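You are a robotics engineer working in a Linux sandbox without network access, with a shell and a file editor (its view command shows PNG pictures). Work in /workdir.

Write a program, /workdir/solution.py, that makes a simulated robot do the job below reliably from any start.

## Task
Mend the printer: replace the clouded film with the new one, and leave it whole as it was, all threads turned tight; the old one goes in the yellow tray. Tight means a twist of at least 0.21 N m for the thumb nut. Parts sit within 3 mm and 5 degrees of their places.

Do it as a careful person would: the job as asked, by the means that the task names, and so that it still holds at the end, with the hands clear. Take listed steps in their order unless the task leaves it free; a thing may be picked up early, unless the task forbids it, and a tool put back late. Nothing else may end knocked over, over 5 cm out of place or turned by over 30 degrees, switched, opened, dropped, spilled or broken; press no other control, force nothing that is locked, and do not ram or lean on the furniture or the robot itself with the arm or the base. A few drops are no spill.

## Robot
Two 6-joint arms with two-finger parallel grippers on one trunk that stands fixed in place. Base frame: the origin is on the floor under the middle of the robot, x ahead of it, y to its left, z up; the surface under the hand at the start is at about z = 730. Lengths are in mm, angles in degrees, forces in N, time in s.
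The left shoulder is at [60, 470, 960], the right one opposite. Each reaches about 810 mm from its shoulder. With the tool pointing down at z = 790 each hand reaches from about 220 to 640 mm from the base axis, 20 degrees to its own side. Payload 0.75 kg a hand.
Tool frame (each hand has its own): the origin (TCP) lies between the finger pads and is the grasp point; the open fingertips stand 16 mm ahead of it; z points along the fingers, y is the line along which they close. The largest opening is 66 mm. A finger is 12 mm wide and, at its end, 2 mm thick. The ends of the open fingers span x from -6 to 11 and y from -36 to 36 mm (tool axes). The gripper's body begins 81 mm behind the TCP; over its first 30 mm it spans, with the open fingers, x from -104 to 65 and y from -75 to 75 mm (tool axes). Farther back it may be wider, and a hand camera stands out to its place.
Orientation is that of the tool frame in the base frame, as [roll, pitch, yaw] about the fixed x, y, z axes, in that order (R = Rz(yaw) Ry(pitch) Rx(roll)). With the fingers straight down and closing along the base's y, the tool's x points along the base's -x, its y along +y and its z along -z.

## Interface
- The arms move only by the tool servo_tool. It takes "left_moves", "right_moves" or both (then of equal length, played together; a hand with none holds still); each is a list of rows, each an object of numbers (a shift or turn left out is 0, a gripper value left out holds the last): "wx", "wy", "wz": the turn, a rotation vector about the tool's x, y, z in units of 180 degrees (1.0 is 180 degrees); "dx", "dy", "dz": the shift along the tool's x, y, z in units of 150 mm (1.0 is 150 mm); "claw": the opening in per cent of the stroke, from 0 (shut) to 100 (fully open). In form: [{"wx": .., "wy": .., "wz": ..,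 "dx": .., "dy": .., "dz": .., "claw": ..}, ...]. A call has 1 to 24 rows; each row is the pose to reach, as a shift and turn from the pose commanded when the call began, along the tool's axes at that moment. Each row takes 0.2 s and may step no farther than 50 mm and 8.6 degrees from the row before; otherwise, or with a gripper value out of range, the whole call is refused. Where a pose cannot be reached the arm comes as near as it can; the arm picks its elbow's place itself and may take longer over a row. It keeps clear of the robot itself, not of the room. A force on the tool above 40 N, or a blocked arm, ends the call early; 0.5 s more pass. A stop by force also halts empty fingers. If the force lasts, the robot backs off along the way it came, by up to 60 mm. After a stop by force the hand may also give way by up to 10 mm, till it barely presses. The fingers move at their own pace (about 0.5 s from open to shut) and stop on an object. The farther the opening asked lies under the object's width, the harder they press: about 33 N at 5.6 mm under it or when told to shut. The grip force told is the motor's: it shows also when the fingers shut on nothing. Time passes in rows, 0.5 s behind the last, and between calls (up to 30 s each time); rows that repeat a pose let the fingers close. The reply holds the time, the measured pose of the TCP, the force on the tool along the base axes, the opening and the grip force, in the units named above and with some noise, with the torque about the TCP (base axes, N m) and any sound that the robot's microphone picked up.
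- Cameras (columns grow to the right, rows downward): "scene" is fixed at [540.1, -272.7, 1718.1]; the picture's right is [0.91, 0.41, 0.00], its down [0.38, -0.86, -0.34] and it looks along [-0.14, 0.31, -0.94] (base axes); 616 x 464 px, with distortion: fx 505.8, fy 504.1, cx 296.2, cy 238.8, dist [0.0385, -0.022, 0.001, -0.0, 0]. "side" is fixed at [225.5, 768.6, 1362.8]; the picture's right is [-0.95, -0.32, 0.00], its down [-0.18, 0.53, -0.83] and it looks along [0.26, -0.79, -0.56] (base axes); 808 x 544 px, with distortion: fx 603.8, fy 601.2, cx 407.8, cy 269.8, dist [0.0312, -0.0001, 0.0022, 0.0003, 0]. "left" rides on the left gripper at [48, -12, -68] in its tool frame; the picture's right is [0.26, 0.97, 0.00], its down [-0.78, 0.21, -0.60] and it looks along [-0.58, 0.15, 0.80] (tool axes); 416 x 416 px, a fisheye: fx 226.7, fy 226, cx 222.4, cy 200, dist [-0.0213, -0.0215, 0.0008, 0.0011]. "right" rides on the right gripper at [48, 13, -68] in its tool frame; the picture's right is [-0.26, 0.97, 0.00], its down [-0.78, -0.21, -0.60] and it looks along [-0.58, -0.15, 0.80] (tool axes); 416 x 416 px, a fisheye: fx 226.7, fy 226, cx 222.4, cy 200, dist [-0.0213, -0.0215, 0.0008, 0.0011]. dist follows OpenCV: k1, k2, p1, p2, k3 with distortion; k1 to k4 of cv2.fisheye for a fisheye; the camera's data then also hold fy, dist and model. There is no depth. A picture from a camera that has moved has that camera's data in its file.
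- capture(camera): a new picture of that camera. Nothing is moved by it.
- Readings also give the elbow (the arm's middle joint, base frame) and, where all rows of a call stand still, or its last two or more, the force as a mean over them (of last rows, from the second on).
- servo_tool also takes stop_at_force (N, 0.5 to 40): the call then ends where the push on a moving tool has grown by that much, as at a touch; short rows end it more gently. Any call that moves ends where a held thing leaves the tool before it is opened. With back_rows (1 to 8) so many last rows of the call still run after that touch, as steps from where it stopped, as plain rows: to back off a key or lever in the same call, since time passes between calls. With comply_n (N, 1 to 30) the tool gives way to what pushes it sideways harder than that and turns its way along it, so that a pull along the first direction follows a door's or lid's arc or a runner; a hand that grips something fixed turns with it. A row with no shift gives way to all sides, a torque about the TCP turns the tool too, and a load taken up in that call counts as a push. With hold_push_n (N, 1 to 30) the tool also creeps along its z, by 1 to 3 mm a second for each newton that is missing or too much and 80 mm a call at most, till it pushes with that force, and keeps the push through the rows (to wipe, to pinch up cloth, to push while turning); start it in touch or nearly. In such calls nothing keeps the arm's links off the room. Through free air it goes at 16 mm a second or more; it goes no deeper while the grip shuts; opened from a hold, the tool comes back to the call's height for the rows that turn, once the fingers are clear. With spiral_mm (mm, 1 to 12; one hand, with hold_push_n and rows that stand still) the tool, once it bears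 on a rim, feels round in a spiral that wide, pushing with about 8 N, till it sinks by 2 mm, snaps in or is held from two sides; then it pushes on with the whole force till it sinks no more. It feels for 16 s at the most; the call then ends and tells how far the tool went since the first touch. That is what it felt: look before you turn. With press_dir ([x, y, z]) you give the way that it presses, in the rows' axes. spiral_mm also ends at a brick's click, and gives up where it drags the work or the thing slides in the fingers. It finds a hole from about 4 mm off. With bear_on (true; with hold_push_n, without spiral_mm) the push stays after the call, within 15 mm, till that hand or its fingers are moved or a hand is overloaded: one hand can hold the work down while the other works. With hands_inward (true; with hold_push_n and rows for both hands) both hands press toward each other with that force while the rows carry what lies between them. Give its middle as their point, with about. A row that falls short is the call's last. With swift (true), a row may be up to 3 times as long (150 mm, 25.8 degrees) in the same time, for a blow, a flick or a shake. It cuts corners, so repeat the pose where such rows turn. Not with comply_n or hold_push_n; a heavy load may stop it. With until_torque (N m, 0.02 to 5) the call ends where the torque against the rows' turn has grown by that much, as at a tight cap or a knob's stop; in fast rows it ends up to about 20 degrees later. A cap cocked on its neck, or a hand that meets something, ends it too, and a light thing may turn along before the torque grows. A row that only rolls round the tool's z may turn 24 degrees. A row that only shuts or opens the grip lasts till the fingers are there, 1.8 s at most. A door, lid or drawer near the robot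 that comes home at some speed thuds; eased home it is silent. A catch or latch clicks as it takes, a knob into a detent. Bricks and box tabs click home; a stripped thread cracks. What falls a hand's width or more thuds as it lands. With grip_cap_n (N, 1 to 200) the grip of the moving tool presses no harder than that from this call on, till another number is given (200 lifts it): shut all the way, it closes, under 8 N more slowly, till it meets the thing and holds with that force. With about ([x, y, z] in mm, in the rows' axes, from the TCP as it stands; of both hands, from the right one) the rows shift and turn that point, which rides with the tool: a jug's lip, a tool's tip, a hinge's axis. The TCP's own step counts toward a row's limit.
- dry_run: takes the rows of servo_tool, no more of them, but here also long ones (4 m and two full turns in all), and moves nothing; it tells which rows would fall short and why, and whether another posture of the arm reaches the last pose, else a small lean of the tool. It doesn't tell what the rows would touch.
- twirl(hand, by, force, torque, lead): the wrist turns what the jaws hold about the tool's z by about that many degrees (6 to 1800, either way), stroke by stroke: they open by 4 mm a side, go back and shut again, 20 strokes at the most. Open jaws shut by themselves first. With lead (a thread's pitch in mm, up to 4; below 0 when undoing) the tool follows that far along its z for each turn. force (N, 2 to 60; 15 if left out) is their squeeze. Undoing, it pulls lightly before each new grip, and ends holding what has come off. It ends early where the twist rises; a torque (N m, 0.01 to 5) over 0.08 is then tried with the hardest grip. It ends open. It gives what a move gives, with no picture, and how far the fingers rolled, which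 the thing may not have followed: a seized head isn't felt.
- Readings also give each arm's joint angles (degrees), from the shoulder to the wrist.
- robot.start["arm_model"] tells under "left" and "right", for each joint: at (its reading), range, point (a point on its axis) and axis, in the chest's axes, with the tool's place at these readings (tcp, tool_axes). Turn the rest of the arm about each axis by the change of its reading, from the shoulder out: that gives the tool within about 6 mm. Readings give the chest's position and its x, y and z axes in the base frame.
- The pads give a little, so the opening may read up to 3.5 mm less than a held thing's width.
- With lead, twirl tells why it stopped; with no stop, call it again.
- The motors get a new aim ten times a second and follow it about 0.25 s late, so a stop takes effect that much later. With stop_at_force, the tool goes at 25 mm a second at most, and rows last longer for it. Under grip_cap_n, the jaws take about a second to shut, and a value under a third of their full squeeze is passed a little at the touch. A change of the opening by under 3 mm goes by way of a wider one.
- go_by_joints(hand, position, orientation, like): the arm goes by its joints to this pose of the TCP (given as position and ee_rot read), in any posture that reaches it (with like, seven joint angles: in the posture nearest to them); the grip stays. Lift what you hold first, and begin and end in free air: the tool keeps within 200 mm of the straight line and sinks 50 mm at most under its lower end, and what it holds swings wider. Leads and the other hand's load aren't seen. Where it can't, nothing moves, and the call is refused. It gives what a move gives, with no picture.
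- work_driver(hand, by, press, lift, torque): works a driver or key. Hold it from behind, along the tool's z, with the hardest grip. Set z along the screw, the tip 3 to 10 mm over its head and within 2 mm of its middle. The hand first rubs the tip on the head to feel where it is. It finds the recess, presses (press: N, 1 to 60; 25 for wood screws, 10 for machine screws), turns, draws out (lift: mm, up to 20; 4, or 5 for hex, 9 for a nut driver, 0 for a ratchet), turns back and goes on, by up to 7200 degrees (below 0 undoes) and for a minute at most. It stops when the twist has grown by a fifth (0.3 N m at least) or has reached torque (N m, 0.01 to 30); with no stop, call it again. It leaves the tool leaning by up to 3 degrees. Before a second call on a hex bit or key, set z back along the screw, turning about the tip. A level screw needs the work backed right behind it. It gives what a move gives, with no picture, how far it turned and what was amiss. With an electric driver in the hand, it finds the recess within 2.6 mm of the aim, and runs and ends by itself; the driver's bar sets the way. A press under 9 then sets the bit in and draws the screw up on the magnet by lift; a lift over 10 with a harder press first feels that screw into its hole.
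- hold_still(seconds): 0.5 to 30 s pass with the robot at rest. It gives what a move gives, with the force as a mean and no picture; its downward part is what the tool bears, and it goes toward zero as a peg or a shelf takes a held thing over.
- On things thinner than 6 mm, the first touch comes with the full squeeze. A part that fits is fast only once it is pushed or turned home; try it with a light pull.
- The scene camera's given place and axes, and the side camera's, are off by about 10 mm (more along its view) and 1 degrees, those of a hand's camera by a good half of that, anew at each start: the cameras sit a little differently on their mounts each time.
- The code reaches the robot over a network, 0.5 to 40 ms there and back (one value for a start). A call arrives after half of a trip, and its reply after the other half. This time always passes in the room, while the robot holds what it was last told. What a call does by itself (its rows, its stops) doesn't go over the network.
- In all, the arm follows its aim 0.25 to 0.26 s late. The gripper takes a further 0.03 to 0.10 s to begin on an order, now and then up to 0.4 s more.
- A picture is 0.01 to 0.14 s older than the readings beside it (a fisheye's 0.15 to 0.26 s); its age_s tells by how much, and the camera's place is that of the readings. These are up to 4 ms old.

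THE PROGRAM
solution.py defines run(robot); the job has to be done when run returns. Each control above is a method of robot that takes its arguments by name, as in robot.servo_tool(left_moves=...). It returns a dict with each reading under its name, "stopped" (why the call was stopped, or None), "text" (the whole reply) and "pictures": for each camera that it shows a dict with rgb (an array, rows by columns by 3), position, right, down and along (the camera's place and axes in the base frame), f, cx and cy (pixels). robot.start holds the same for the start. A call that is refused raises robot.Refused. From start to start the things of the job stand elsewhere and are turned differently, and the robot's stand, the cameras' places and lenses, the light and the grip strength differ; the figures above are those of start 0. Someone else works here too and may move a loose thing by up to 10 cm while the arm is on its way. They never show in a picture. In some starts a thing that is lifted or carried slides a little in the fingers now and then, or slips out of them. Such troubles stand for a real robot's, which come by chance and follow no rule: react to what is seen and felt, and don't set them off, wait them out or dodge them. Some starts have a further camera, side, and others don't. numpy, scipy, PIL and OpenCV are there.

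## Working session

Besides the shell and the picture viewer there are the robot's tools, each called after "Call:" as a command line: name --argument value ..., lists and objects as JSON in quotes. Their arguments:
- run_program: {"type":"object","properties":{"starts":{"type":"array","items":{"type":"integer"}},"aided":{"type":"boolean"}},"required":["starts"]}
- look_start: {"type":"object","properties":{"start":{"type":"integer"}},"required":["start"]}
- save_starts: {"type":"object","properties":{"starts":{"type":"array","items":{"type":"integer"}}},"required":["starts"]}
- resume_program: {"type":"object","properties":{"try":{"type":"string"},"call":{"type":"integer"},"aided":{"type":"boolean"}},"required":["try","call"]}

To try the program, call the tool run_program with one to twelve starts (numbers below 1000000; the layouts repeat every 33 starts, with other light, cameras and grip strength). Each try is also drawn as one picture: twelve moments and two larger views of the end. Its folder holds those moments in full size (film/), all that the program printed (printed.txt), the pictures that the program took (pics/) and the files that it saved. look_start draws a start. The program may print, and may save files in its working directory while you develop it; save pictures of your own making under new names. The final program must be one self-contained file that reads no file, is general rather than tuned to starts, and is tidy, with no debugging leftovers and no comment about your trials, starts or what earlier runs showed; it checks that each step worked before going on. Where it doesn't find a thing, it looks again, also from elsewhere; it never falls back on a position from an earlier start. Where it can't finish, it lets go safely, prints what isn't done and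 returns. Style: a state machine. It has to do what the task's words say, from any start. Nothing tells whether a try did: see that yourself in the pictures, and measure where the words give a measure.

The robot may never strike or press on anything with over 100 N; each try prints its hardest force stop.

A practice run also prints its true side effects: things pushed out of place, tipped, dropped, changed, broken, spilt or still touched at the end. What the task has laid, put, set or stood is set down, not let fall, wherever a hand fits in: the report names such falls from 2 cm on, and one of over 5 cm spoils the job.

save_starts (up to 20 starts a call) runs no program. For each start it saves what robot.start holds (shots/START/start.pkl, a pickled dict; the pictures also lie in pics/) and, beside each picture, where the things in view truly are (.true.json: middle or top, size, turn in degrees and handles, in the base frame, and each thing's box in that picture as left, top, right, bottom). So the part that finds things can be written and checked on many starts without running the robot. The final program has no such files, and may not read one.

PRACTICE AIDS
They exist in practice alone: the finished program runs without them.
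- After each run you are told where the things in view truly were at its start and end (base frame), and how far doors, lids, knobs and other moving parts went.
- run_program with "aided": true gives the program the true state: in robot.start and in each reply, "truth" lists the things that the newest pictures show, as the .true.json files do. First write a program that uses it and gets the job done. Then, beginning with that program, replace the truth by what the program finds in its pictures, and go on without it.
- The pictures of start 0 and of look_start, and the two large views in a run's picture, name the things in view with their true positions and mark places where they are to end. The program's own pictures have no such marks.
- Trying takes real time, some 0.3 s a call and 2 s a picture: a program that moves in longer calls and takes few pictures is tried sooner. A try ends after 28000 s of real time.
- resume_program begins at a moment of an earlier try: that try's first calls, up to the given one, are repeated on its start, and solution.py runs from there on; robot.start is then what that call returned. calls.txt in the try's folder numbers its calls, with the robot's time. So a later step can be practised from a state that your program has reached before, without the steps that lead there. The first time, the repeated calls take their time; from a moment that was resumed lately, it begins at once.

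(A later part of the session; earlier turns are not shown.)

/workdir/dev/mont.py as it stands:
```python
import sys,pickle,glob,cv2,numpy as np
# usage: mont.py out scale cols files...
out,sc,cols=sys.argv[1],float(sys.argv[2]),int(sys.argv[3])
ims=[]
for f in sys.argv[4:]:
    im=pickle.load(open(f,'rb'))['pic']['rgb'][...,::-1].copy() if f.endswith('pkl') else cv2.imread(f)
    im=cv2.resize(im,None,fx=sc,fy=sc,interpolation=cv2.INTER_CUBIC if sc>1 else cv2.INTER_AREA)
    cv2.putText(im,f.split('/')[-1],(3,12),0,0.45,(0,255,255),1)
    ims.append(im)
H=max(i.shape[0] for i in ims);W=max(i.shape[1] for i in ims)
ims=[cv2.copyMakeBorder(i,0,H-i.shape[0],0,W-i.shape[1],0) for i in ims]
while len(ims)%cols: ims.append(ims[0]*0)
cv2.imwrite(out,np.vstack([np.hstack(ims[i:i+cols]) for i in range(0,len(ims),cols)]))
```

Call:
run_program --starts '[1,3,7]' --aided true

```text
start 1: the program ran to its end; ended at 92 s after 113 calls; force stops 0; side effects: none; picture: runs/004_start1/film.png
truly, at the start (base frame, mm): new film middle [459.0, -332.0, 740.0], turned -133.0 degrees; vat frame middle [433.0, -125.0, 809.0], turned -90.0 degrees; thumb nut middle [433.0, -39.0, 832.0], turned -90.0 degrees; thumb nut middle [433.0, -211.0, 832.0], turned -90.0 degrees; clouded film middle [423.0, -125.0, 800.0], turned -90.0 degrees; yellow tray top [405.0, 125.0, 734.0], turned -90.0 degrees; yellow tray middle [405.0, 125.0, 742.0], turned -90.0 degrees; small printer middle [455.0, -125.0, 837.0], turned -90.0 degrees; vat film leaflet middle [696.0, 167.0, 863.0], turned -96.0 degrees
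truly, at the end (base frame, mm): new film middle [459.0, -332.0, 740.0], turned -133.0 degrees; vat frame middle [433.0, -125.0, 809.0], turned -90.0 degrees; thumb nut middle [433.0, -39.0, 832.0], turned -90.0 degrees; thumb nut middle [433.0, -211.0, 832.0], turned -90.0 degrees; clouded film middle [423.0, -125.0, 800.0], turned -90.0 degrees; yellow tray top [405.0, 125.0, 734.0], turned -90.0 degrees; yellow tray middle [405.0, 125.0, 742.0], turned -90.0 degrees; printed van middle [335.0, 415.0, 739.0], turned 10.0 degrees; magnet tin middle [455.0, 410.0, 738.0], turned -98.0 degrees; deckhouse middle [460.0, -698.0, 747.0], turned -95.0 degrees; ballast block middle [380.0, -725.0, 739.0], turned -82.0 degrees; towing bollard middle [545.0, -655.0, 743.0], turned -98.0 degrees; brown parts box right front ear middle [297.0, 516.0, 731.0], turned to -0.0 degrees (shut 90.0, open 0.0); brown parts box right side middle [383.0, 516.0, 731.0], turned to 0.0 degrees (shut 90.0, open 0.0); brown parts box right back ear middle [467.0, 516.0, 731.0], turned to 0.0 degrees (shut 90.0, open 0.0); vat film leaflet middle [696.0, 167.0, 863.0], turned -96.0 degrees
truly, parts that move: brown parts box right front ear turns from 90 (shut) to 0 (open) degrees: -0 at the start, -0 to -0 on the way, -0 at the end; brown parts box right side turns from 90 (shut) to 0 (open) degrees: 0 at the start, 0 to 0 on the way, 0 at the end; brown parts box right back ear turns from 90 (shut) to 0 (open) degrees: 0 at the start, 0 to 0 on the way, 0 at the end; brown parts box right lid wing turns from 90 (shut) to 0 (open) degrees: 0 at the start, 0 to 0 on the way, 0 at the end
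2.6, 134.6] F [-7.8, 11.0, -0.1] T [-0.25, -0.26, 0.07] w 66.1 0.1 q [55.7, 60.5, 0.0, 15.4, -1.2, 101.7, 10.0] None
 left t 73.5 [433.4, 35.9, 899.4] [-178.6, -1.4, 90.0] F [25.1, -29.4, 1.9] T [0.28, 0.14, 0.03] w 66.1 0.1 q [49.3, 54.9, 0.0, 32.2, 0.1, 94.9, -40.7] None
 left t 74.6 [433.0, 63.5, 872.8] [-180.0, 20.0, 89.8] F [16.9, -15.3, -1.9] T [0.13, 0.08, -0.01] w 66.1 0.0 q [42.2, 35.8, 0.0, 75.3, 17.7, 56.5, -56.3] None
 left t 77.2 [434.1, 39.5, 968.0] [-178.9, 1.6, 159.8] F [-19.3, 22.9, -8.7] T [-0.1, -0.14, 0.01] w 66.1 0.0 q [48.9, 51.2, 0.0, 26.0, 0.2, 100.8, 28.8] None
 left t 78.0 [432.5, 26.8, 954.9] [-179.2, 1.3, 163.6] F [-7.9, 9.8, -0.7] T [-0.22, -0.14, -0.04] w 66.1 0.0 q [50.0, 58.4, 0.0, 14.6, 0.0, 105.5, 33.4] None
 left t 78.8 [431.8, 23.3, 939.9] [-179.5, 0.8, 167.2] F [-2.2, 3.9, -2.4] T [-0.29, -0.14, -0.03] w 66.1 0.1 q [50.3, 59.5, 0.0, 15.2, 0.0, 104.3, 37.4] None
 left t 79.6 [431.1, 22.2, 936.2] [-179.7, 0.6, 171.0] F [-4.9, 6.3, -3.4] T [-0.26, -0.17, -0.04] w 66.1 0.2 q [50.4, 59.6, 0.0, 15.9, -0.1, 103.9, 41.3] None
 left t 80.5 [430.3, 18.3, 935.7] [-179.1, 1.0, -176.9] F [6.2, -6.4, 2.6] T [0.29, 0.17, 0.0] w 66.1 0.1 q [50.8, 59.9, 0.0, 15.4, -0.2, 103.5, 53.7] None
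 left t 81.3 [428.5, 17.1, 940.6] [-178.8, 1.1, -173.0] F [-4.9, 6.7, 1.3] T [-0.29, -0.15, -0.04] w 66.1 0.1 q [50.9, 60.4, 0.0, 13.4, -0.2, 104.6, 57.8] None
 left t 82.1 [428.7, 16.6, 923.5] [-179.8, 0.4, -172.0] F [0.9, -1.4, -3.5] T [-0.27, -0.17, -0.04] w 66.1 0.1 q [51.0, 61.1, 0.0, 15.4, -0.2, 103.2, 58.9] None
 left t 82.9 [427.8, 16.3, 923.7] [-179.8, 0.4, -172.0] F [-3.4, 4.0, -4.7] T [-0.29, -0.17, -0.04] w 66.1 0.0 q [51.0, 61.0, 0.0, 15.4, -0.2, 103.2, 58.9] None
 left t 83.7 [427.8, 14.4, 935.7] [-178.6, 1.0, -170.8] F [-4.7, 7.2, 1.6] T [-0.27, -0.14, -0.05] w 66.1 0.1 q [51.2, 60.6, 0.0, 13.9, -0.2, 103.8, 60.2] None
 left t 84.5 [427.5, 14.5, 936.0] [-178.7, 1.0, -170.8] F [-4.9, 7.4, 0.9] T [-0.33, -0.17, -0.05] w 66.1 0.1 q [51.2, 60.6, 0.0, 13.9, -0.2, 103.9, 60.2] None
 left t 85.8 [411.3, 90.7, 935.1] [178.9, -1.2, -179.8] F [17.6, -19.7, 2.6] T [0.21, 0.2, 0.03] w 66.1 0.0 q [47.2, 36.0, 0.0, 60.3, 0.1, 85.3, 47.2] None
 left t 87.2 [344.6, 98.4, 910.3] [179.7, 0.4, 150.3] F [13.4, -16.6, -0.3] T [0.23, 0.19, 0.08] w 66.1 0.0 q [52.7, 25.5, 0.0, 83.0, -0.4, 71.3, 23.1] None
 left t 88.9 [349.6, -13.6, 969.9] [-178.9, -2.8, 162.4] F [-2.8, 5.4, 0.2] T [-0.25, -0.22, 0.0] w 66.1 0.1 q [58.1, 57.8, 0.0, 12.8, 2.9, 110.8, 41.5] None

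start 3: the program ran to its end; ended at 101 s after 113 calls; force stops 0; side effects: none; picture: runs/004_start3/film.png
truly, at the start (base frame, mm): new film middle [427.0, -237.0, 740.0], turned -16.0 degrees; vat frame middle [383.0, -25.0, 809.0], turned -90.0 degrees; thumb nut middle [383.0, 61.0, 832.0], turned -90.0 degrees; thumb nut middle [383.0, -111.0, 832.0], turned -90.0 degrees; clouded film middle [373.0, -25.0, 800.0], turned -90.0 degrees; yellow tray top [355.0, 225.0, 734.0], turned -90.0 degrees; yellow tray middle [355.0, 225.0, 742.0], turned -90.0 degrees; small printer middle [405.0, -25.0, 837.0], turned -90.0 degrees; vat film leaflet middle [632.0, 216.0, 863.0], turned -93.0 degrees
truly, at the end (base frame, mm): new film middle [427.0, -237.0, 740.0], turned -16.0 degrees; vat frame middle [383.0, -25.0, 809.0], turned -90.0 degrees; thumb nut middle [383.0, 61.0, 832.0], turned -90.0 degrees; thumb nut middle [383.0, -111.0, 832.0], turned -90.0 degrees; clouded film middle [373.0, -25.0, 800.0], turned -90.0 degrees; yellow tray top [355.0, 225.0, 734.0], turned -90.0 degrees; yellow tray middle [355.0, 225.0, 742.0], turned -90.0 degrees; printed van middle [285.0, 515.0, 739.0], turned 10.0 degrees; magnet tin middle [405.0, 510.0, 738.0], turned -98.0 degrees; deckhouse middle [410.0, -598.0, 747.0], turned -95.0 degrees; ballast block middle [330.0, -625.0, 739.0], turned -82.0 degrees; towing bollard middle [495.0, -555.0, 743.0], turned -98.0 degrees; brown parts box right side middle [333.0, 616.0, 731.0], turned to 0.0 degrees (shut 90.0, open 0.0); vat film leaflet middle [632.0, 216.0, 863.0], turned -93.0 degrees; brown parts box right front ear middle [246.0, 616.0, 731.0], turned to -0.0 degrees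 (shut 90.0, open 0.0); brown parts box right back ear middle [417.0, 616.0, 731.0], turned to 0.0 degrees (shut 90.0, open 0.0)
truly, parts that move: brown parts box right side turns from 90 (shut) to 0 (open) degrees: 0 at the start, 0 to 0 on the way, 0 at the end; brown parts box right front ear turns from 90 (shut) to 0 (open) degrees: -0 at the start, -0 to -0 on the way, -0 at the end; brown parts box right back ear turns from 90 (shut) to 0 (open) degrees: 0 at the start, 0 to 0 on the way, 0 at the end; brown parts box right lid wing turns from 90 (shut) to 0 (open) degrees: 0 at the start, 0 to 0 on the way, 0 at the end
7] [-179.4, 0.6, 120.1] F [12.3, -17.8, -1.2] T [-0.06, -0.18, 0.05] w 65.9 0.2 q [50.8, 27.8, 0.0, 76.6, 0.7, 75.2, -9.3] None
 left t 73.6 [383.5, 134.3, 921.0] [-179.6, 0.2, 89.9] F [13.2, -15.1, -1.2] T [0.13, 0.12, 0.03] w 65.9 0.1 q [45.9, 24.8, 0.0, 82.1, 0.4, 73.4, -44.4] None
 left t 74.8 [382.8, 163.2, 870.4] [180.0, 19.9, 89.6] F [13.2, -9.9, -4.0] T [0.15, 0.11, -0.09] w 65.9 0.0 q [36.5, 18.7, 0.0, 105.0, 22.2, 46.5, -68.0] None
 left t 77.3 [383.5, 139.5, 963.7] [-179.1, 1.7, 160.1] F [-10.8, 13.0, -4.3] T [-0.28, -0.09, -0.01] w 65.9 0.0 q [45.6, 20.6, 0.0, 80.3, 0.1, 77.3, 25.6] None
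 left t 78.7 [382.0, 62.6, 889.9] [179.6, -0.2, -179.9] F [-12.2, 15.4, -1.2] T [0.31, 0.21, -0.06] w 65.9 0.0 q [51.7, 37.5, 0.0, 66.4, -0.1, 76.6, 51.7] None
 left t 80.4 [384.0, 59.0, 889.5] [-179.9, 0.0, -135.3] F [-5.5, 6.8, 1.2] T [0.09, -0.07, -0.04] w 65.9 0.1 q [51.8, 38.0, 0.0, 65.7, 0.0, 76.3, 96.5] None
 left t 82.2 [383.8, 59.5, 888.1] [-180.0, 0.1, -89.9] F [4.9, -7.1, 3.9] T [0.26, 0.11, -0.05] w 65.9 0.0 q [51.8, 38.0, 0.0, 65.9, 0.0, 76.1, 141.8] None
 left t 83.8 [384.1, 60.8, 887.9] [-180.0, 0.2, -56.6] F [-0.2, -0.7, -0.7] T [-0.23, -0.3, -0.04] w 65.9 0.1 q [51.6, 38.0, 0.0, 66.0, 0.0, 76.2, 174.9] None
 left t 85.3 [381.8, 63.4, 881.8] [179.5, 0.5, -89.1] F [3.9, -3.5, -2.6] T [-0.22, -0.06, 0.09] w 65.9 0.1 q [51.6, 37.9, 0.0, 67.2, 0.1, 75.6, 142.4] None
 left t 87.1 [381.6, 63.1, 884.9] [179.1, 0.0, -135.1] F [-2.2, 2.0, -6.1] T [0.12, -0.01, -0.01] w 65.9 0.0 q [51.6, 37.9, 0.0, 66.7, 0.2, 76.3, 96.5] None
 left t 88.8 [383.9, 60.9, 888.7] [179.8, 0.0, -180.0] F [-3.1, 3.1, -7.2] T [-0.18, -0.31, -0.01] w 65.9 0.0 q [51.7, 37.9, 0.0, 66.0, 0.0, 76.4, 51.6] None
 left t 90.6 [385.0, 58.4, 877.4] [-178.5, -0.1, -135.6] F [8.1, -10.2, 1.0] T [0.31, 0.2, -0.02] w 65.9 0.1 q [51.7, 37.8, 0.0, 68.3, 0.0, 72.3, 96.0] None
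 left t 92.5 [382.5, 61.2, 974.8] [178.9, -1.0, -179.4] F [-1.1, 0.8, -8.4] T [-0.31, -0.23, 0.0] w 65.9 0.0 q [51.7, 36.5, 0.0, 51.9, 0.2, 93.1, 52.2] None
 left t 94.1 [364.1, 192.4, 957.0] [-179.5, 0.1, 179.9] F [11.8, -11.9, 0.7] T [0.28, 0.16, 0.02] w 65.9 0.0 q [42.3, 12.3, 0.0, 93.8, 0.3, 73.5, 42.0] None
 left t 95.5 [294.3, 196.9, 912.0] [-179.8, 0.4, 150.4] F [9.1, -10.8, -1.9] T [0.22, 0.29, 0.08] w 65.9 0.0 q [49.4, 6.5, 0.0, 111.3, 0.0, 61.8, 19.7] None
 left t 98.0 [307.6, -17.1, 1004.7] [-178.2, -6.6, 174.0] F [-4.1, 8.7, -0.8] T [-0.27, -0.18, 0.04] w 65.9 0.0 q [60.7, 52.7, 0.0, 16.0, 7.0, 113.5, 57.5] None

start 7: the program ran to its end; ended at 99 s after 113 calls; force stops 0; side effects: none; picture: runs/004_start7/film.png
truly, at the start (base frame, mm): new film middle [383.0, -190.0, 740.0], turned -9.0 degrees; vat frame middle [433.0, 75.0, 809.0], turned -90.0 degrees; thumb nut middle [433.0, 161.0, 832.0], turned -90.0 degrees; thumb nut middle [433.0, -11.0, 832.0], turned -90.0 degrees; clouded film middle [423.0, 75.0, 800.0], turned -90.0 degrees; yellow tray top [405.0, 325.0, 734.0], turned -90.0 degrees; small printer middle [455.0, 75.0, 837.0], turned -90.0 degrees; yellow tray middle [405.0, 325.0, 742.0], turned -90.0 degrees; vat film leaflet middle [735.0, 232.0, 863.0], turned -94.0 degrees
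truly, at the end (base frame, mm): new film middle [383.0, -190.0, 740.0], turned -9.0 degrees; vat frame middle [433.0, 75.0, 809.0], turned -90.0 degrees; thumb nut middle [433.0, 161.0, 832.0], turned -90.0 degrees; thumb nut middle [433.0, -11.0, 832.0], turned -90.0 degrees; clouded film middle [423.0, 75.0, 800.0], turned -90.0 degrees; yellow tray top [405.0, 325.0, 734.0], turned -90.0 degrees; yellow tray middle [405.0, 325.0, 742.0], turned -90.0 degrees; printed van middle [335.0, 615.0, 739.0], turned 10.0 degrees; magnet tin middle [455.0, 610.0, 738.0], turned -98.0 degrees; ballast block middle [380.0, -525.0, 739.0], turned -82.0 degrees; deckhouse middle [460.0, -498.0, 747.0], turned -95.0 degrees; towing bollard middle [545.0, -455.0, 743.0], turned -98.0 degrees; brown parts box right front ear middle [296.0, 716.0, 731.0], turned to -0.0 degrees (shut 90.0, open 0.0); brown parts box right side middle [383.0, 716.0, 731.0], turned to 0.0 degrees (shut 90.0, open 0.0); brown parts box right back ear middle [467.0, 716.0, 731.0], turned to 0.0 degrees (shut 90.0, open 0.0); towing winch middle [550.0, -535.0, 744.0], turned -80.0 degrees
truly, parts that move: brown parts box right front ear turns from 90 (shut) to 0 (open) degrees: -0 at the start, -0 to -0 on the way, -0 at the end; brown parts box right side turns from 90 (shut) to 0 (open) degrees: 0 at the start, 0 to 0 on the way, 0 at the end; brown parts box right back ear turns from 90 (shut) to 0 (open) degrees: 0 at the start, 0 to 0 on the way, 0 at the end; brown parts box right lid wing turns from 90 (shut) to 0 (open) degrees: 0 at the start, 0 to 0 on the way, 0 at the end
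[-179.4, -0.1, 120.1] F [-2.6, 0.4, -8.2] T [-0.15, -0.23, 0.02] w 66.1 0.1 q [37.8, 21.7, 0.0, 87.9, 0.5, 70.7, -22.3] None
 left t 70.8 [437.4, 231.8, 925.0] [179.8, 0.3, 89.9] F [13.2, -9.9, -0.7] T [-0.06, 0.05, 0.08] w 66.1 0.1 q [32.2, 20.5, 0.0, 88.1, 0.1, 71.1, -58.0] None
 left t 71.9 [432.9, 264.6, 872.7] [179.9, 20.0, 89.2] F [15.0, -6.1, -3.6] T [0.07, 0.21, -0.12] w 66.1 0.2 q [20.1, 17.8, 0.0, 106.0, 24.1, 51.8, -85.0] None
 left t 74.5 [430.9, 239.6, 958.3] [-179.6, 1.4, 160.3] F [-14.2, 9.5, -4.5] T [-0.16, -0.2, -0.03] w 66.1 0.1 q [31.8, 16.2, 0.0, 87.9, 0.1, 74.5, 12.0] None
 left t 75.8 [433.9, 163.8, 891.4] [179.5, -0.2, -179.8] F [-13.8, 12.4, -1.0] T [0.23, 0.2, -0.03] w 66.1 0.1 q [39.4, 30.0, 0.0, 79.2, -0.2, 71.2, 39.6] None
 left t 77.6 [435.0, 158.2, 889.8] [-179.7, -0.2, -135.1] F [-3.1, 3.6, 1.8] T [0.18, 0.14, -0.04] w 66.1 0.0 q [39.6, 30.5, 0.0, 78.7, 0.3, 70.5, 84.4] None
 left t 79.3 [434.3, 158.7, 888.1] [-179.9, -0.1, -90.2] F [7.9, -7.4, 2.9] T [0.16, 0.22, -0.03] w 66.1 0.1 q [39.8, 30.5, 0.0, 79.0, 0.0, 70.3, 129.5] None
 left t 81.1 [432.8, 159.8, 885.6] [-180.0, 0.1, -45.1] F [9.3, -8.4, 1.3] T [-0.02, -0.12, -0.05] w 66.1 0.0 q [39.8, 30.5, 0.0, 79.5, 0.0, 70.1, 174.6] None
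 left t 82.8 [431.4, 161.4, 885.5] [179.6, 0.5, -89.3] F [11.6, -9.8, -1.9] T [-0.14, -0.2, 0.03] w 66.1 0.0 q [39.7, 30.5, 0.0, 79.6, -0.1, 70.5, 130.4] None
 left t 84.5 [431.3, 162.4, 885.9] [179.1, -0.1, -135.1] F [0.0, -0.4, -4.6] T [-0.21, -0.13, 0.05] w 66.1 0.0 q [39.6, 30.5, 0.0, 79.6, 0.0, 70.9, 84.5] None
 left t 86.3 [433.1, 161.4, 887.6] [-179.9, -0.2, -179.9] F [9.9, -8.5, -3.9] T [0.05, -0.02, -0.03] w 66.1 0.1 q [39.5, 30.2, 0.0, 79.6, 0.3, 70.4, 39.5] None
 left t 88.0 [436.6, 160.0, 881.5] [-178.4, 0.2, -135.5] F [2.7, -1.6, 1.8] T [-0.06, 0.06, 0.01] w 66.1 0.0 q [39.5, 30.2, 0.0, 81.0, 0.0, 67.2, 83.9] None
 left t 89.8 [431.6, 163.2, 970.5] [178.7, -1.5, -179.4] F [-0.7, 1.2, -9.0] T [-0.13, -0.22, -0.01] w 66.1 0.0 q [39.5, 27.2, 0.0, 68.4, 0.0, 86.4, 40.1] None
 left t 91.3 [413.6, 289.0, 956.4] [-179.2, 0.5, 179.6] F [15.3, -8.7, 1.6] T [0.21, 0.21, 0.02] w 66.1 0.0 q [26.8, 9.5, 0.0, 97.9, 0.5, 71.8, 26.2] None
 left t 92.6 [346.0, 296.7, 912.8] [-179.8, 0.1, 150.9] F [13.5, -7.7, -0.8] T [0.09, 0.27, 0.05] w 66.1 0.0 q [31.1, 2.2, 0.0, 116.6, 0.2, 61.0, 1.8] None
 left t 95.6 [357.7, 35.7, 1018.0] [-179.7, -8.5, 179.1] F [-1.1, 1.7, 3.1] T [0.02, 0.05, -0.05] w 66.1 0.0 q [53.0, 46.0, 0.0, 26.6, 7.5, 112.3, 54.6] None
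```

```bash
cd /workdir; R=runs/004_start3; python3 dev/mont.py tmp/m.png 2 2 $R/snap000.pkl $R/snap002.pkl $R/snap004.pkl $R/snap027.pkl
```

```text
(no output)
```

View /workdir/tmp/m.png

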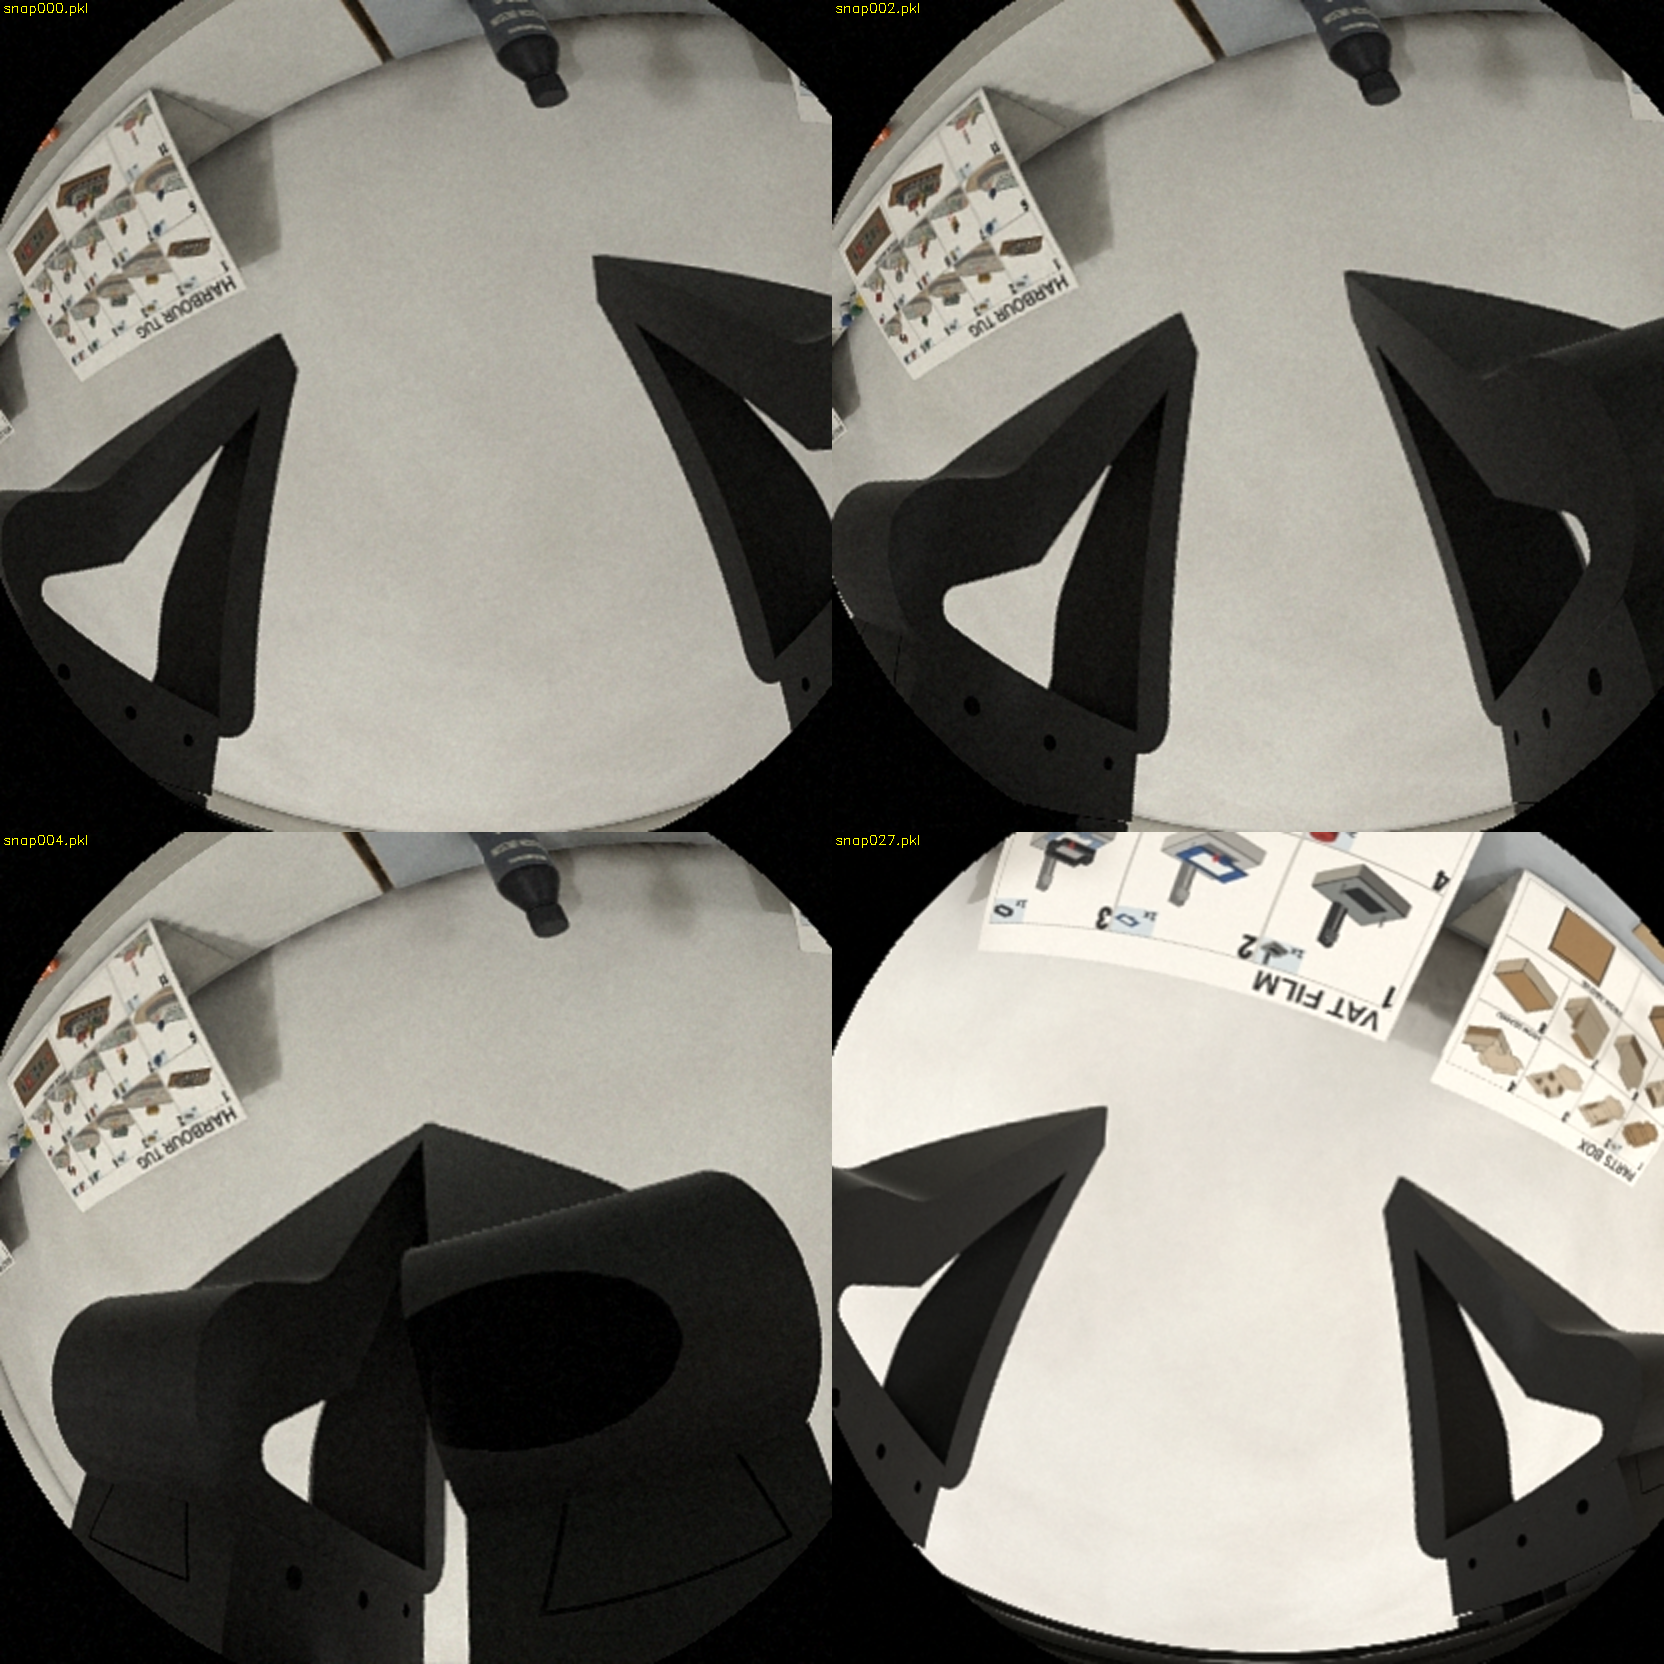

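```bash
cd /workdir; cat > dev/cam0.py <<'E'
import numpy as np, cv2, pickle, glob
from scipy.spatial.transform import Rotation as Rot
from scipy.optimize import least_squares
np.set_printoptions(precision=2,suppress=True,linewidth=200)
def pose(R,p):
    T=np.eye(4);T[:3,:3]=R;T[:3,3]=p;return T
def inv(T): return pose(T[:3,:3].T,-T[:3,:3].T@T[:3,3])
def ap(T,P): return np.asarray(P,float)@T[:3,:3].T+T[:3,3]
def tw(x): return pose(cv2.Rodrigues(np.radians(np.asarray(x[3:],float)))[0],x[:3])
def untw(T): return np.r_[T[:3,3],Rot.from_matrix(T[:3,:3]).as_rotvec(degrees=True)]
K=dict(f=226.7,fy=226.,cx=222.4,cy=200.,dist=[-0.0213,-0.0215,0.0008,0.0011])
def proj(P,K=K):
    r=np.hypot(P[...,0],P[...,1])+1e-9;th=np.arctan2(r,P[...,2]);t2=th*th;k=K['dist']
    d=th*(1+t2*(k[0]+t2*(k[1]+t2*(k[2]+t2*k[3]))))/r
    return np.stack([K['f']*d*P[...,0]+K['cx'],K['fy']*d*P[...,1]+K['cy']],-1)
def rays(uv):
    uv=np.asarray(uv,float);x=(uv[...,0]-K['cx'])/K['f'];y=(uv[...,1]-K['cy'])/K['fy'];r=np.hypot(x,y)+1e-9;th=r.copy();k=K['dist']
    for i in range(20):
        t2=th*th;th=r/(1+t2*(k[0]+t2*(k[1]+t2*(k[2]+t2*k[3]))))
    return np.stack([np.sin(th)*x/r,np.sin(th)*y/r,np.cos(th)],-1)
def mount(h):
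    s=1 if h=='right' else -1
    R=np.array([[-0.256*s,0.9667,0],[-0.7758,-0.2055*s,-0.5966],[-0.5767,-0.1528*s,0.8025]]).T
    return pose(Rot.from_matrix(R).as_matrix(),[47.7,12.55*s,-68.7])
def toolpose(d,h): return pose(Rot.from_euler('xyz',d[h+'_ee_rot'],degrees=True).as_matrix(),d[h+'_position'])
def campose(p): return pose(Rot.from_matrix(np.array([p['right'],p['down'],p['along']]).T).as_matrix(),p['position'])
def tri(os,ds):
    A=sum(np.eye(3)-np.outer(d,d) for d in ds);b=sum((np.eye(3)-np.outer(d,d))@o for o,d in zip(os,ds));return np.linalg.solve(A,b)
E
cat > tmp/t.py <<'E'
import sys;sys.path.insert(0,'dev')
from cam0 import *
M=mount('right')
ws=[pickle.load(open(f'runs/004_start3/snap00{i}.pkl','rb'))['read']['right_gripper_width'] for i in range(5)];print(ws)
for n,s,a,b in [('A',-1,(279,334),(350,313)),('B',-1,(297,372),(365,352)),('C',-1,(219,737),(305,753)),('C2',-1,(253,710),(336,728)),('D',-1,(45,487),(80,481)),('H',-1,(123,562),(208,563)),('A',1,(593,256),(512,271)),('B',1,(598,302),(521,316)),('C',1,(780,682),(670,726))]:
    print(n,s,tri([M[:3,3]-[0,s*w/2,0] for w in (ws[0],ws[2])],[M[:3,:3]@rays(np.array(u)/2-.25) for u in (a,b)]))
for s in range(0,33,3):
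    d=pickle.load(open(f'shots/{s}/start.pkl','rb'))
    print(s,[untw(inv(mount(h))@inv(toolpose(d,h))@campose(d['pictures'][h])) for h in ('left','right')])
for i in range(5,12):
    d=pickle.load(open(f'runs/004_start3/snap{i:03d}.pkl','rb'));h=d['cam']
    print(untw(inv(mount(h))@inv(toolpose(d['read'],h))@campose(d['pic'])),d['pic']['age_s'])
E
python3 tmp/t.py
```

```text
[65.9, 50.0, 33.0, 17.0, 0.0]
A -1 [15.95  1.23 11.14]
B -1 [ 6.17  0.88 11.54]
C -1 [-11.81  -6.96 -61.77]
C2 -1 [-17.72  -5.52 -54.98]
D -1 [ 20.05 -43.85 -30.96]
H -1 [ 17.05  -5.27 -46.14]
A 1 [15.24  0.77 13.73]
B 1 [ 4.98  0.7  13.88]
C 1 [-12.51   8.57 -61.77]
0 [array([ 0.36, -0.3 , -0.1 ,  0.05, -0.14, -0.08]), array([-0.56, -0.72, -0.23, -0.07, -0.08, -0.11])]
3 [array([-0.18, -0.24, -0.06,  0.01, -0.03, -0.08]), array([-1.21, -0.11, -0.11, -0.11, -0.01, -0.14])]
6 [array([0.04, 0.74, 0.14, 0.06, 0.02, 0.02]), array([ 1.45,  0.3 ,  0.2 ,  0.07, -0.03,  0.02])]
9 [array([ 0.29, -0.29, -0.14,  0.07, -0.01,  0.04]), array([-0.63, -0.98, -0.41,  0.07, -0.01,  0.03])]
12 [array([-0.47,  0.72, -0.1 , -0.01, -0.09,  0.03]), array([ 0.7 ,  1.27,  0.7 , -0.09,  0.03,  0.01])]
15 [array([ 0.19,  0.39, -0.06,  0.06,  0.03,  0.01]), array([ 1.39,  0.02, -0.08, -0.01, -0.02, -0.  ])]
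18 [array([ 0.28,  0.26,  0.02,  0.03, -0.06,  0.  ]), array([ 0.37, -0.85, -0.53,  0.  , -0.04, -0.02])]
21 [array([-0.27, -0.35, -0.09, -0.05, -0.01, -0.02]), array([-1.2 , -0.13, -0.43, -0.  , -0.02,  0.03])]
24 [array([-0.3 , -0.22, -0.11, -0.07, -0.01,  0.07]), array([-0.99,  0.28,  0.44, -0.13, -0.02,  0.11])]
27 [array([ 0.02, -0.47, -0.33,  0.06, -0.14, -0.04]), array([-0.96, -0.32, -0.77,  0.02, -0.12, -0.03])]
30 [array([-0.44,  0.09,  0.21, -0.04,  0.08,  0.03]), array([0.12, 0.94, 0.71, 0.06, 0.02, 0.03])]
[-0.94 -0.06 -0.03 -0.04  0.03 -0.06] 0.233
[-0.89 -0.19 -0.36 -0.07  0.01 -0.12] 0.222
[-1.04 -0.29  0.28 -0.04  0.01 -0.05] 0.246
[-1.21 -0.12  0.11 -0.04  0.04 -0.08] 0.236
[-1.09  0.31  0.39 -0.07  0.03 -0.09] 0.249
[-0.9  -0.51 -0.66 -0.02  0.04 -0.07] 0.238
[-0.4  -0.74 -0.63  0.04  0.05 -0.12] 0.228
```

```bash
cd /workdir; R=runs/004_start3; python3 dev/mont.py tmp/m.png 2.2 2 $R/snap009.pkl $R/snap011.pkl $R/snap040.pkl runs/003_start0/snap009.pkl
```

```text
(no output)
```

View /workdir/tmp/m.png

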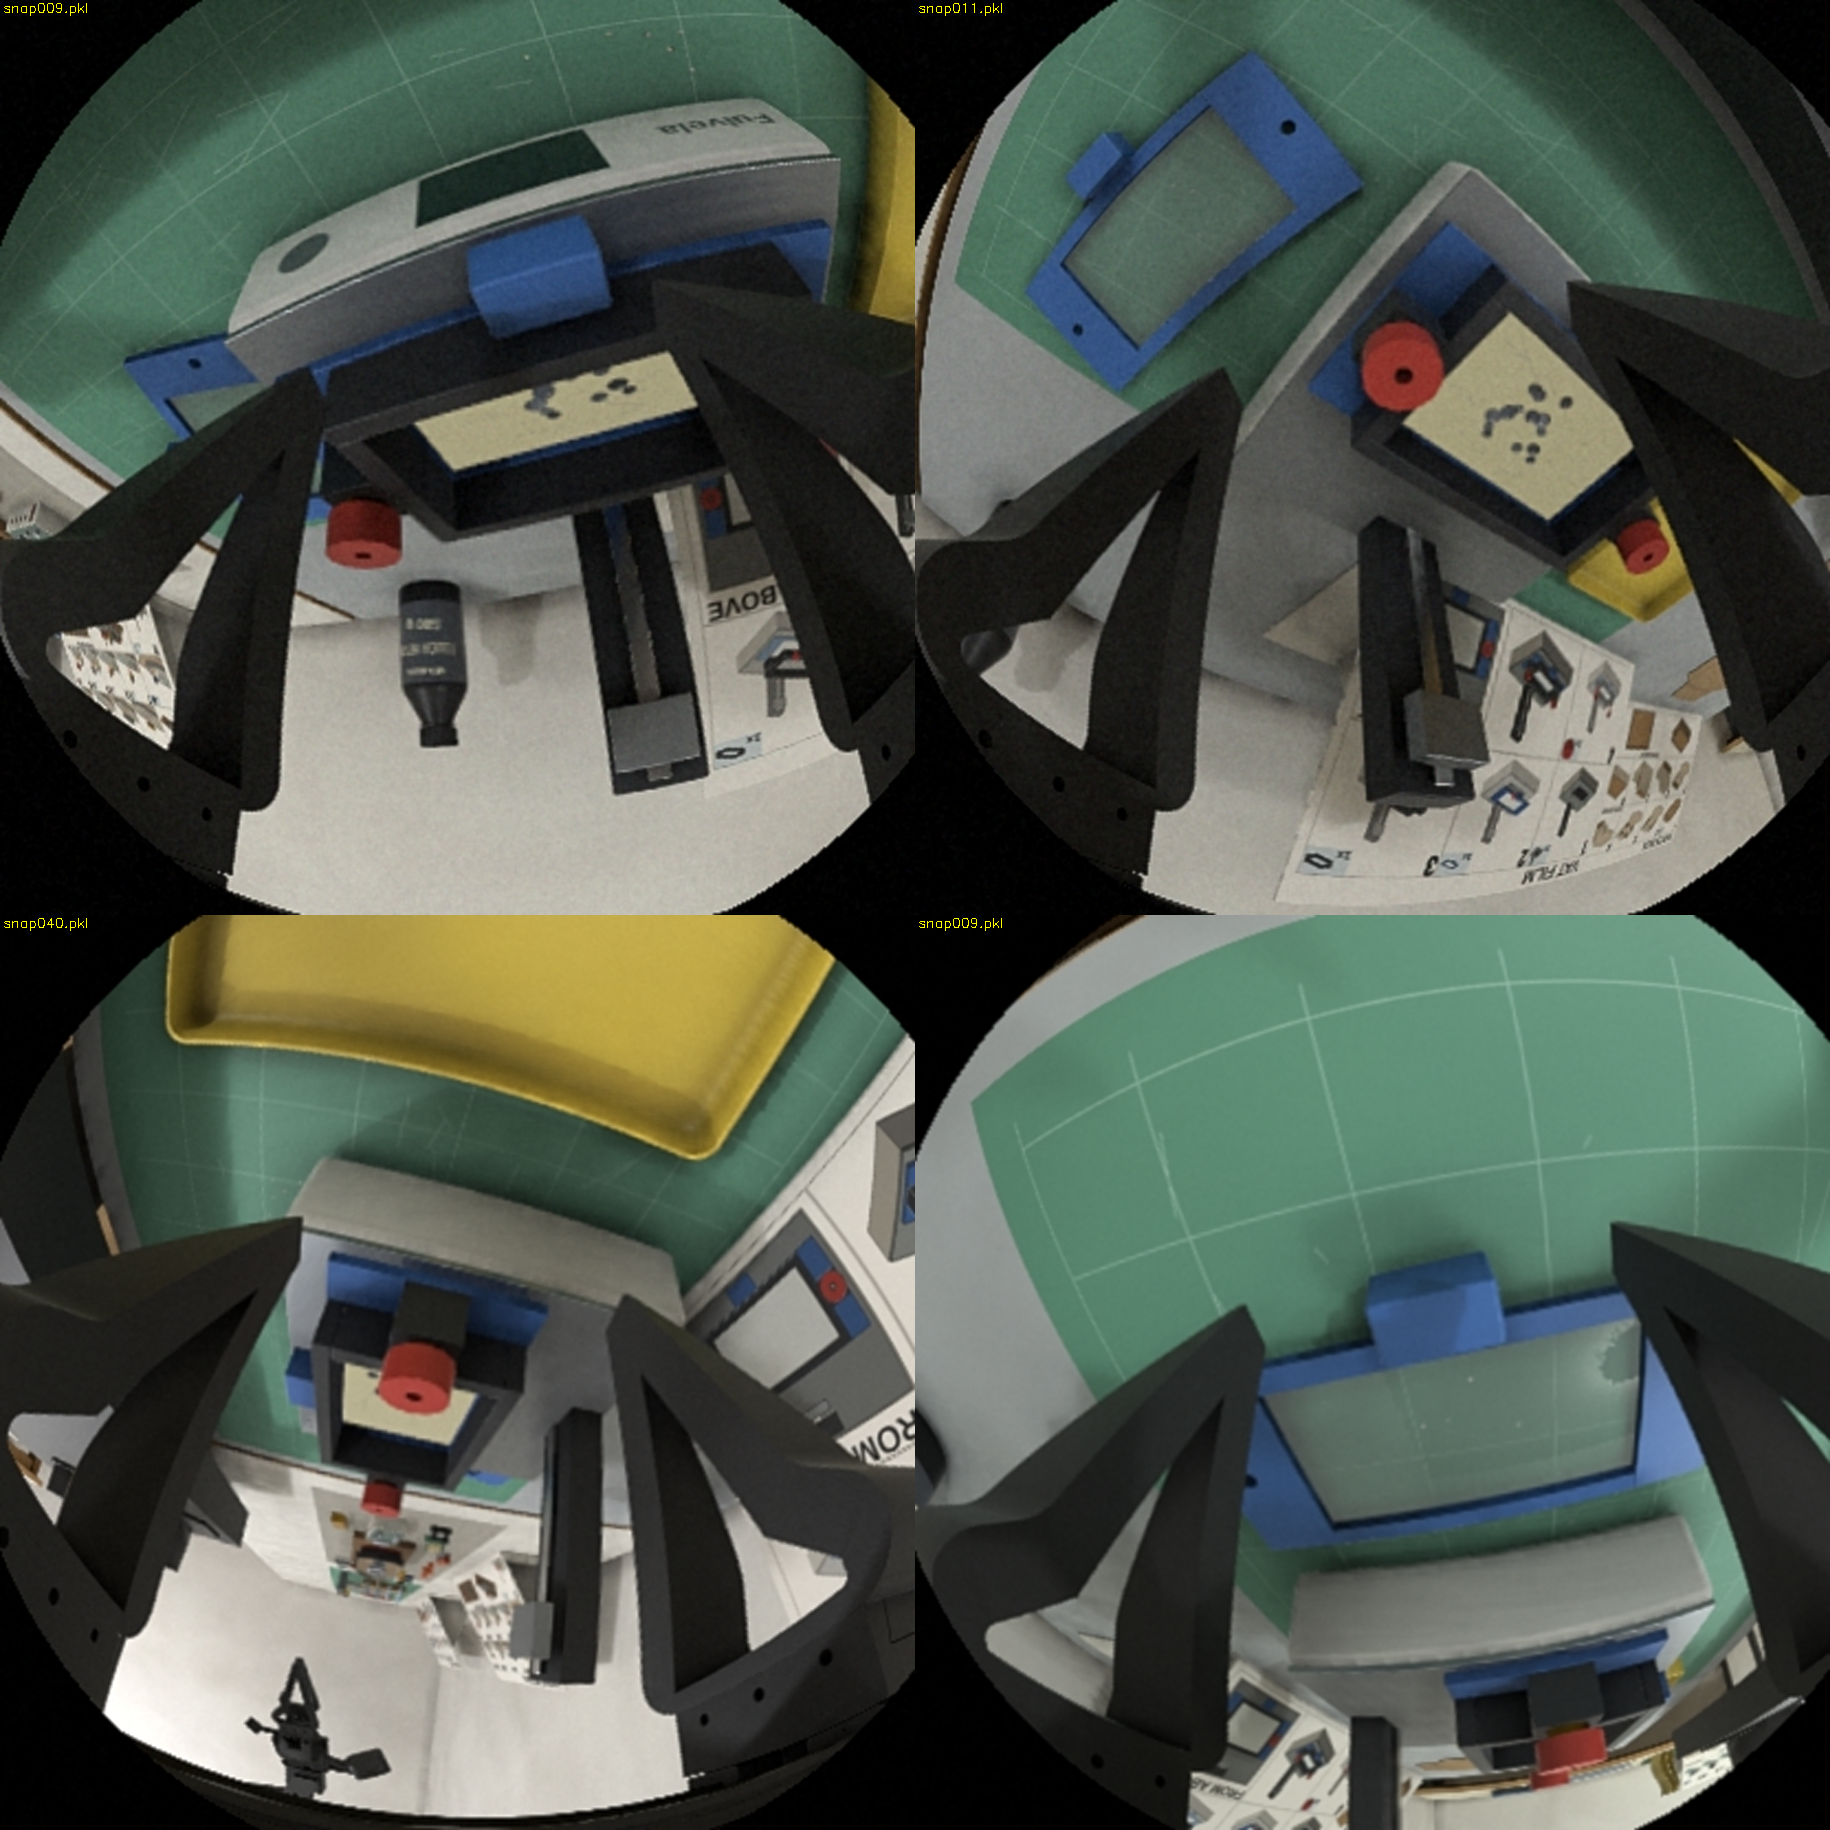

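```bash
cd /workdir; cat > dev/fingerfit.py <<'E'
import sys;sys.path.insert(0,'dev')
from cam0 import *
from scipy.ndimage import map_coordinates,gaussian_filter
# edges on the finger at +y (y measured outward from the pad face)
g0=np.array([11,0,15, 0,0,15,   0,0,14,-19,5.5,-54,   11,1,14, 17,30,-20],float)
def edges(g):
    g=g.reshape(3,2,3);return g
data=[]
for st in (1,3,7):
    for h,b in (('right',0),('left',27)):
        L=[]
        for i in range(4):
            d=pickle.load(open(f'runs/004_start{st}/snap{b+i:03d}.pkl','rb'))
            L.append((gaussian_filter(d['pic']['rgb'].mean(2),.6),d['read'][h+'_gripper_width'],d['pic']['rgb']))
        data.append((h,L))
FR=[np.linspace(.25,.75,6),np.linspace(.05,.92,30),np.linspace(.05,.6,16)]
def pts(g,h,m,w):
    Ti=inv(mount(h)@tw(m));U=[];N=[];ID=[]
    for s in (-1,1):
        for k,(a,b) in enumerate(edges(g)):
            if k<2 and w<45 and s==(1 if h=='right' else -1): continue
            P=(a+(b-a)*FR[k][:,None]+[0,w/2,0])*[1,s,1]
            u=proj(ap(Ti,P));t=proj(ap(Ti,P+(b-a)*[1,s,1]*1e-3))-u;t/=np.linalg.norm(t,axis=1)[:,None]
            n=np.c_[t[:,1],-t[:,0]]*(-s)*(1 if k<2 else -1)
            U.append(u);N.append(n);ID+=[k]*len(u)
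    return np.vstack(U),np.vstack(N),np.array(ID)
def meas(im,u,n,L):
    t=np.arange(-L,L+.01,.25);q=u[:,None]+n[:,None]*t[None,:,None]
    f=map_coordinates(im,[q[...,1],q[...,0]],order=1,mode='nearest');gr=f[:,6:]-f[:,:-6];t=t[3:-3]
    k=np.clip((gr*(f[:,:-6]<90)).argmax(1),5,len(t)-6);i=np.arange(len(u))
    W=np.maximum(gr[i[:,None],k[:,None]+np.arange(-5,6)]-.5*gr[i,k][:,None],1e-6)
    tt=(W*t[k[:,None]+np.arange(-5,6)]).sum(1)/W.sum(1)
    return u+n*tt[:,None],(gr[i,k]>20)&(u.min(1)>3)&(u.max(1)<412)
x=np.r_[g0,np.zeros(36)]
for L in (22,22,14,8,5,4,4):
    A=[]
    for c,(h,ims) in enumerate(data):
        for im,w,_ in ims:
            u,n,ID=pts(x[:18],h,x[18+6*c:24+6*c],w);q,ok=meas(im,u,n,L);A.append((c,h,w,q,n,ok,ID))
    def res(x):
        r=[((pts(x[:18],h,x[18+6*c:24+6*c],w)[0]-q)*n).sum(1)[ok] for c,h,w,q,n,ok,ID in A]
        fix=(x[:18]-g0)*np.array([5,.02,.02,5,.02,.02]+[.02,.02,5]*4)*(1 if L<10 else 10)
        return np.r_[np.concatenate(r),fix,(x[18:].reshape(6,6)/[3.5,3.5,3.5,.4,.4,.4]).ravel()*.6]
    o=least_squares(res,x,loss='soft_l1',f_scale=max(.3,L/10));x=o.x
    print(L,np.median(abs(o.fun)),np.std(o.fun),len(o.fun))
print(edges(x[:18]).reshape(3,6))
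for c,(h,_) in enumerate(data):
    m=x[18+6*c:24+6*c];print(h,m,(mount(h)@tw(m))[:3,3])
out=[]
for c in (0,1,4,5):
    h,ims=data[c];im=cv2.resize(ims[0][2][...,::-1],None,fx=2,fy=2)
    for u in pts(x[:18],h,x[18+6*c:24+6*c],ims[0][1])[0]: cv2.circle(im,tuple(np.round(u*2+.5).astype(int)),1,(0,0,255))
    out.append(im[200:])
cv2.imwrite('tmp/m.png',np.vstack([np.hstack(out[:2]),np.hstack(out[2:])]))
pickle.dump(x,open('tmp/finger.pkl','wb'))
E
python3 dev/fingerfit.py
```

```text
22 0.23301535809154617 1.3575999654246598 1961
22 0.11554607135094883 0.24505190735554525 2118
14 0.10076136482090786 0.1803301875396475 2118
8 0.09469939192381095 0.16478613094044048 2118
5 0.0940565031652083 0.1681932570808489 2118
4 0.09429602362717732 0.163578982567695 2118
4 0.09785439420898812 0.19955167311887315 2112
[[ 11.     0.07  19.27   0.    -0.13  18.72]
 [ -3.05   0.42  13.99 -27.91   7.34 -54.01]
 [  9.25   3.97  14.01  16.19  18.7  -20.  ]]
right [-0.1  -3.34 19.97 -0.09  0.4   0.04] [ 38.8   10.09 -50.68]
left [ 2.53 -4.47  0.43  0.29  0.9   0.09] [ 51.57 -10.95 -65.68]
right [1.13 2.23 8.74 0.05 0.16 0.02] [ 40.64  11.85 -63.01]
left [ 5.15  0.24  0.98 -0.2   0.77 -0.26] [ 48.27  -7.37 -68.06]
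right [-1.97  1.72  8.94  0.27 -0.46 -0.04] [ 41.71   8.92 -62.55]
left [ 3.91 -3.07 -4.48 -0.2   0.04  0.26] [ 53.67 -10.08 -70.47]
```

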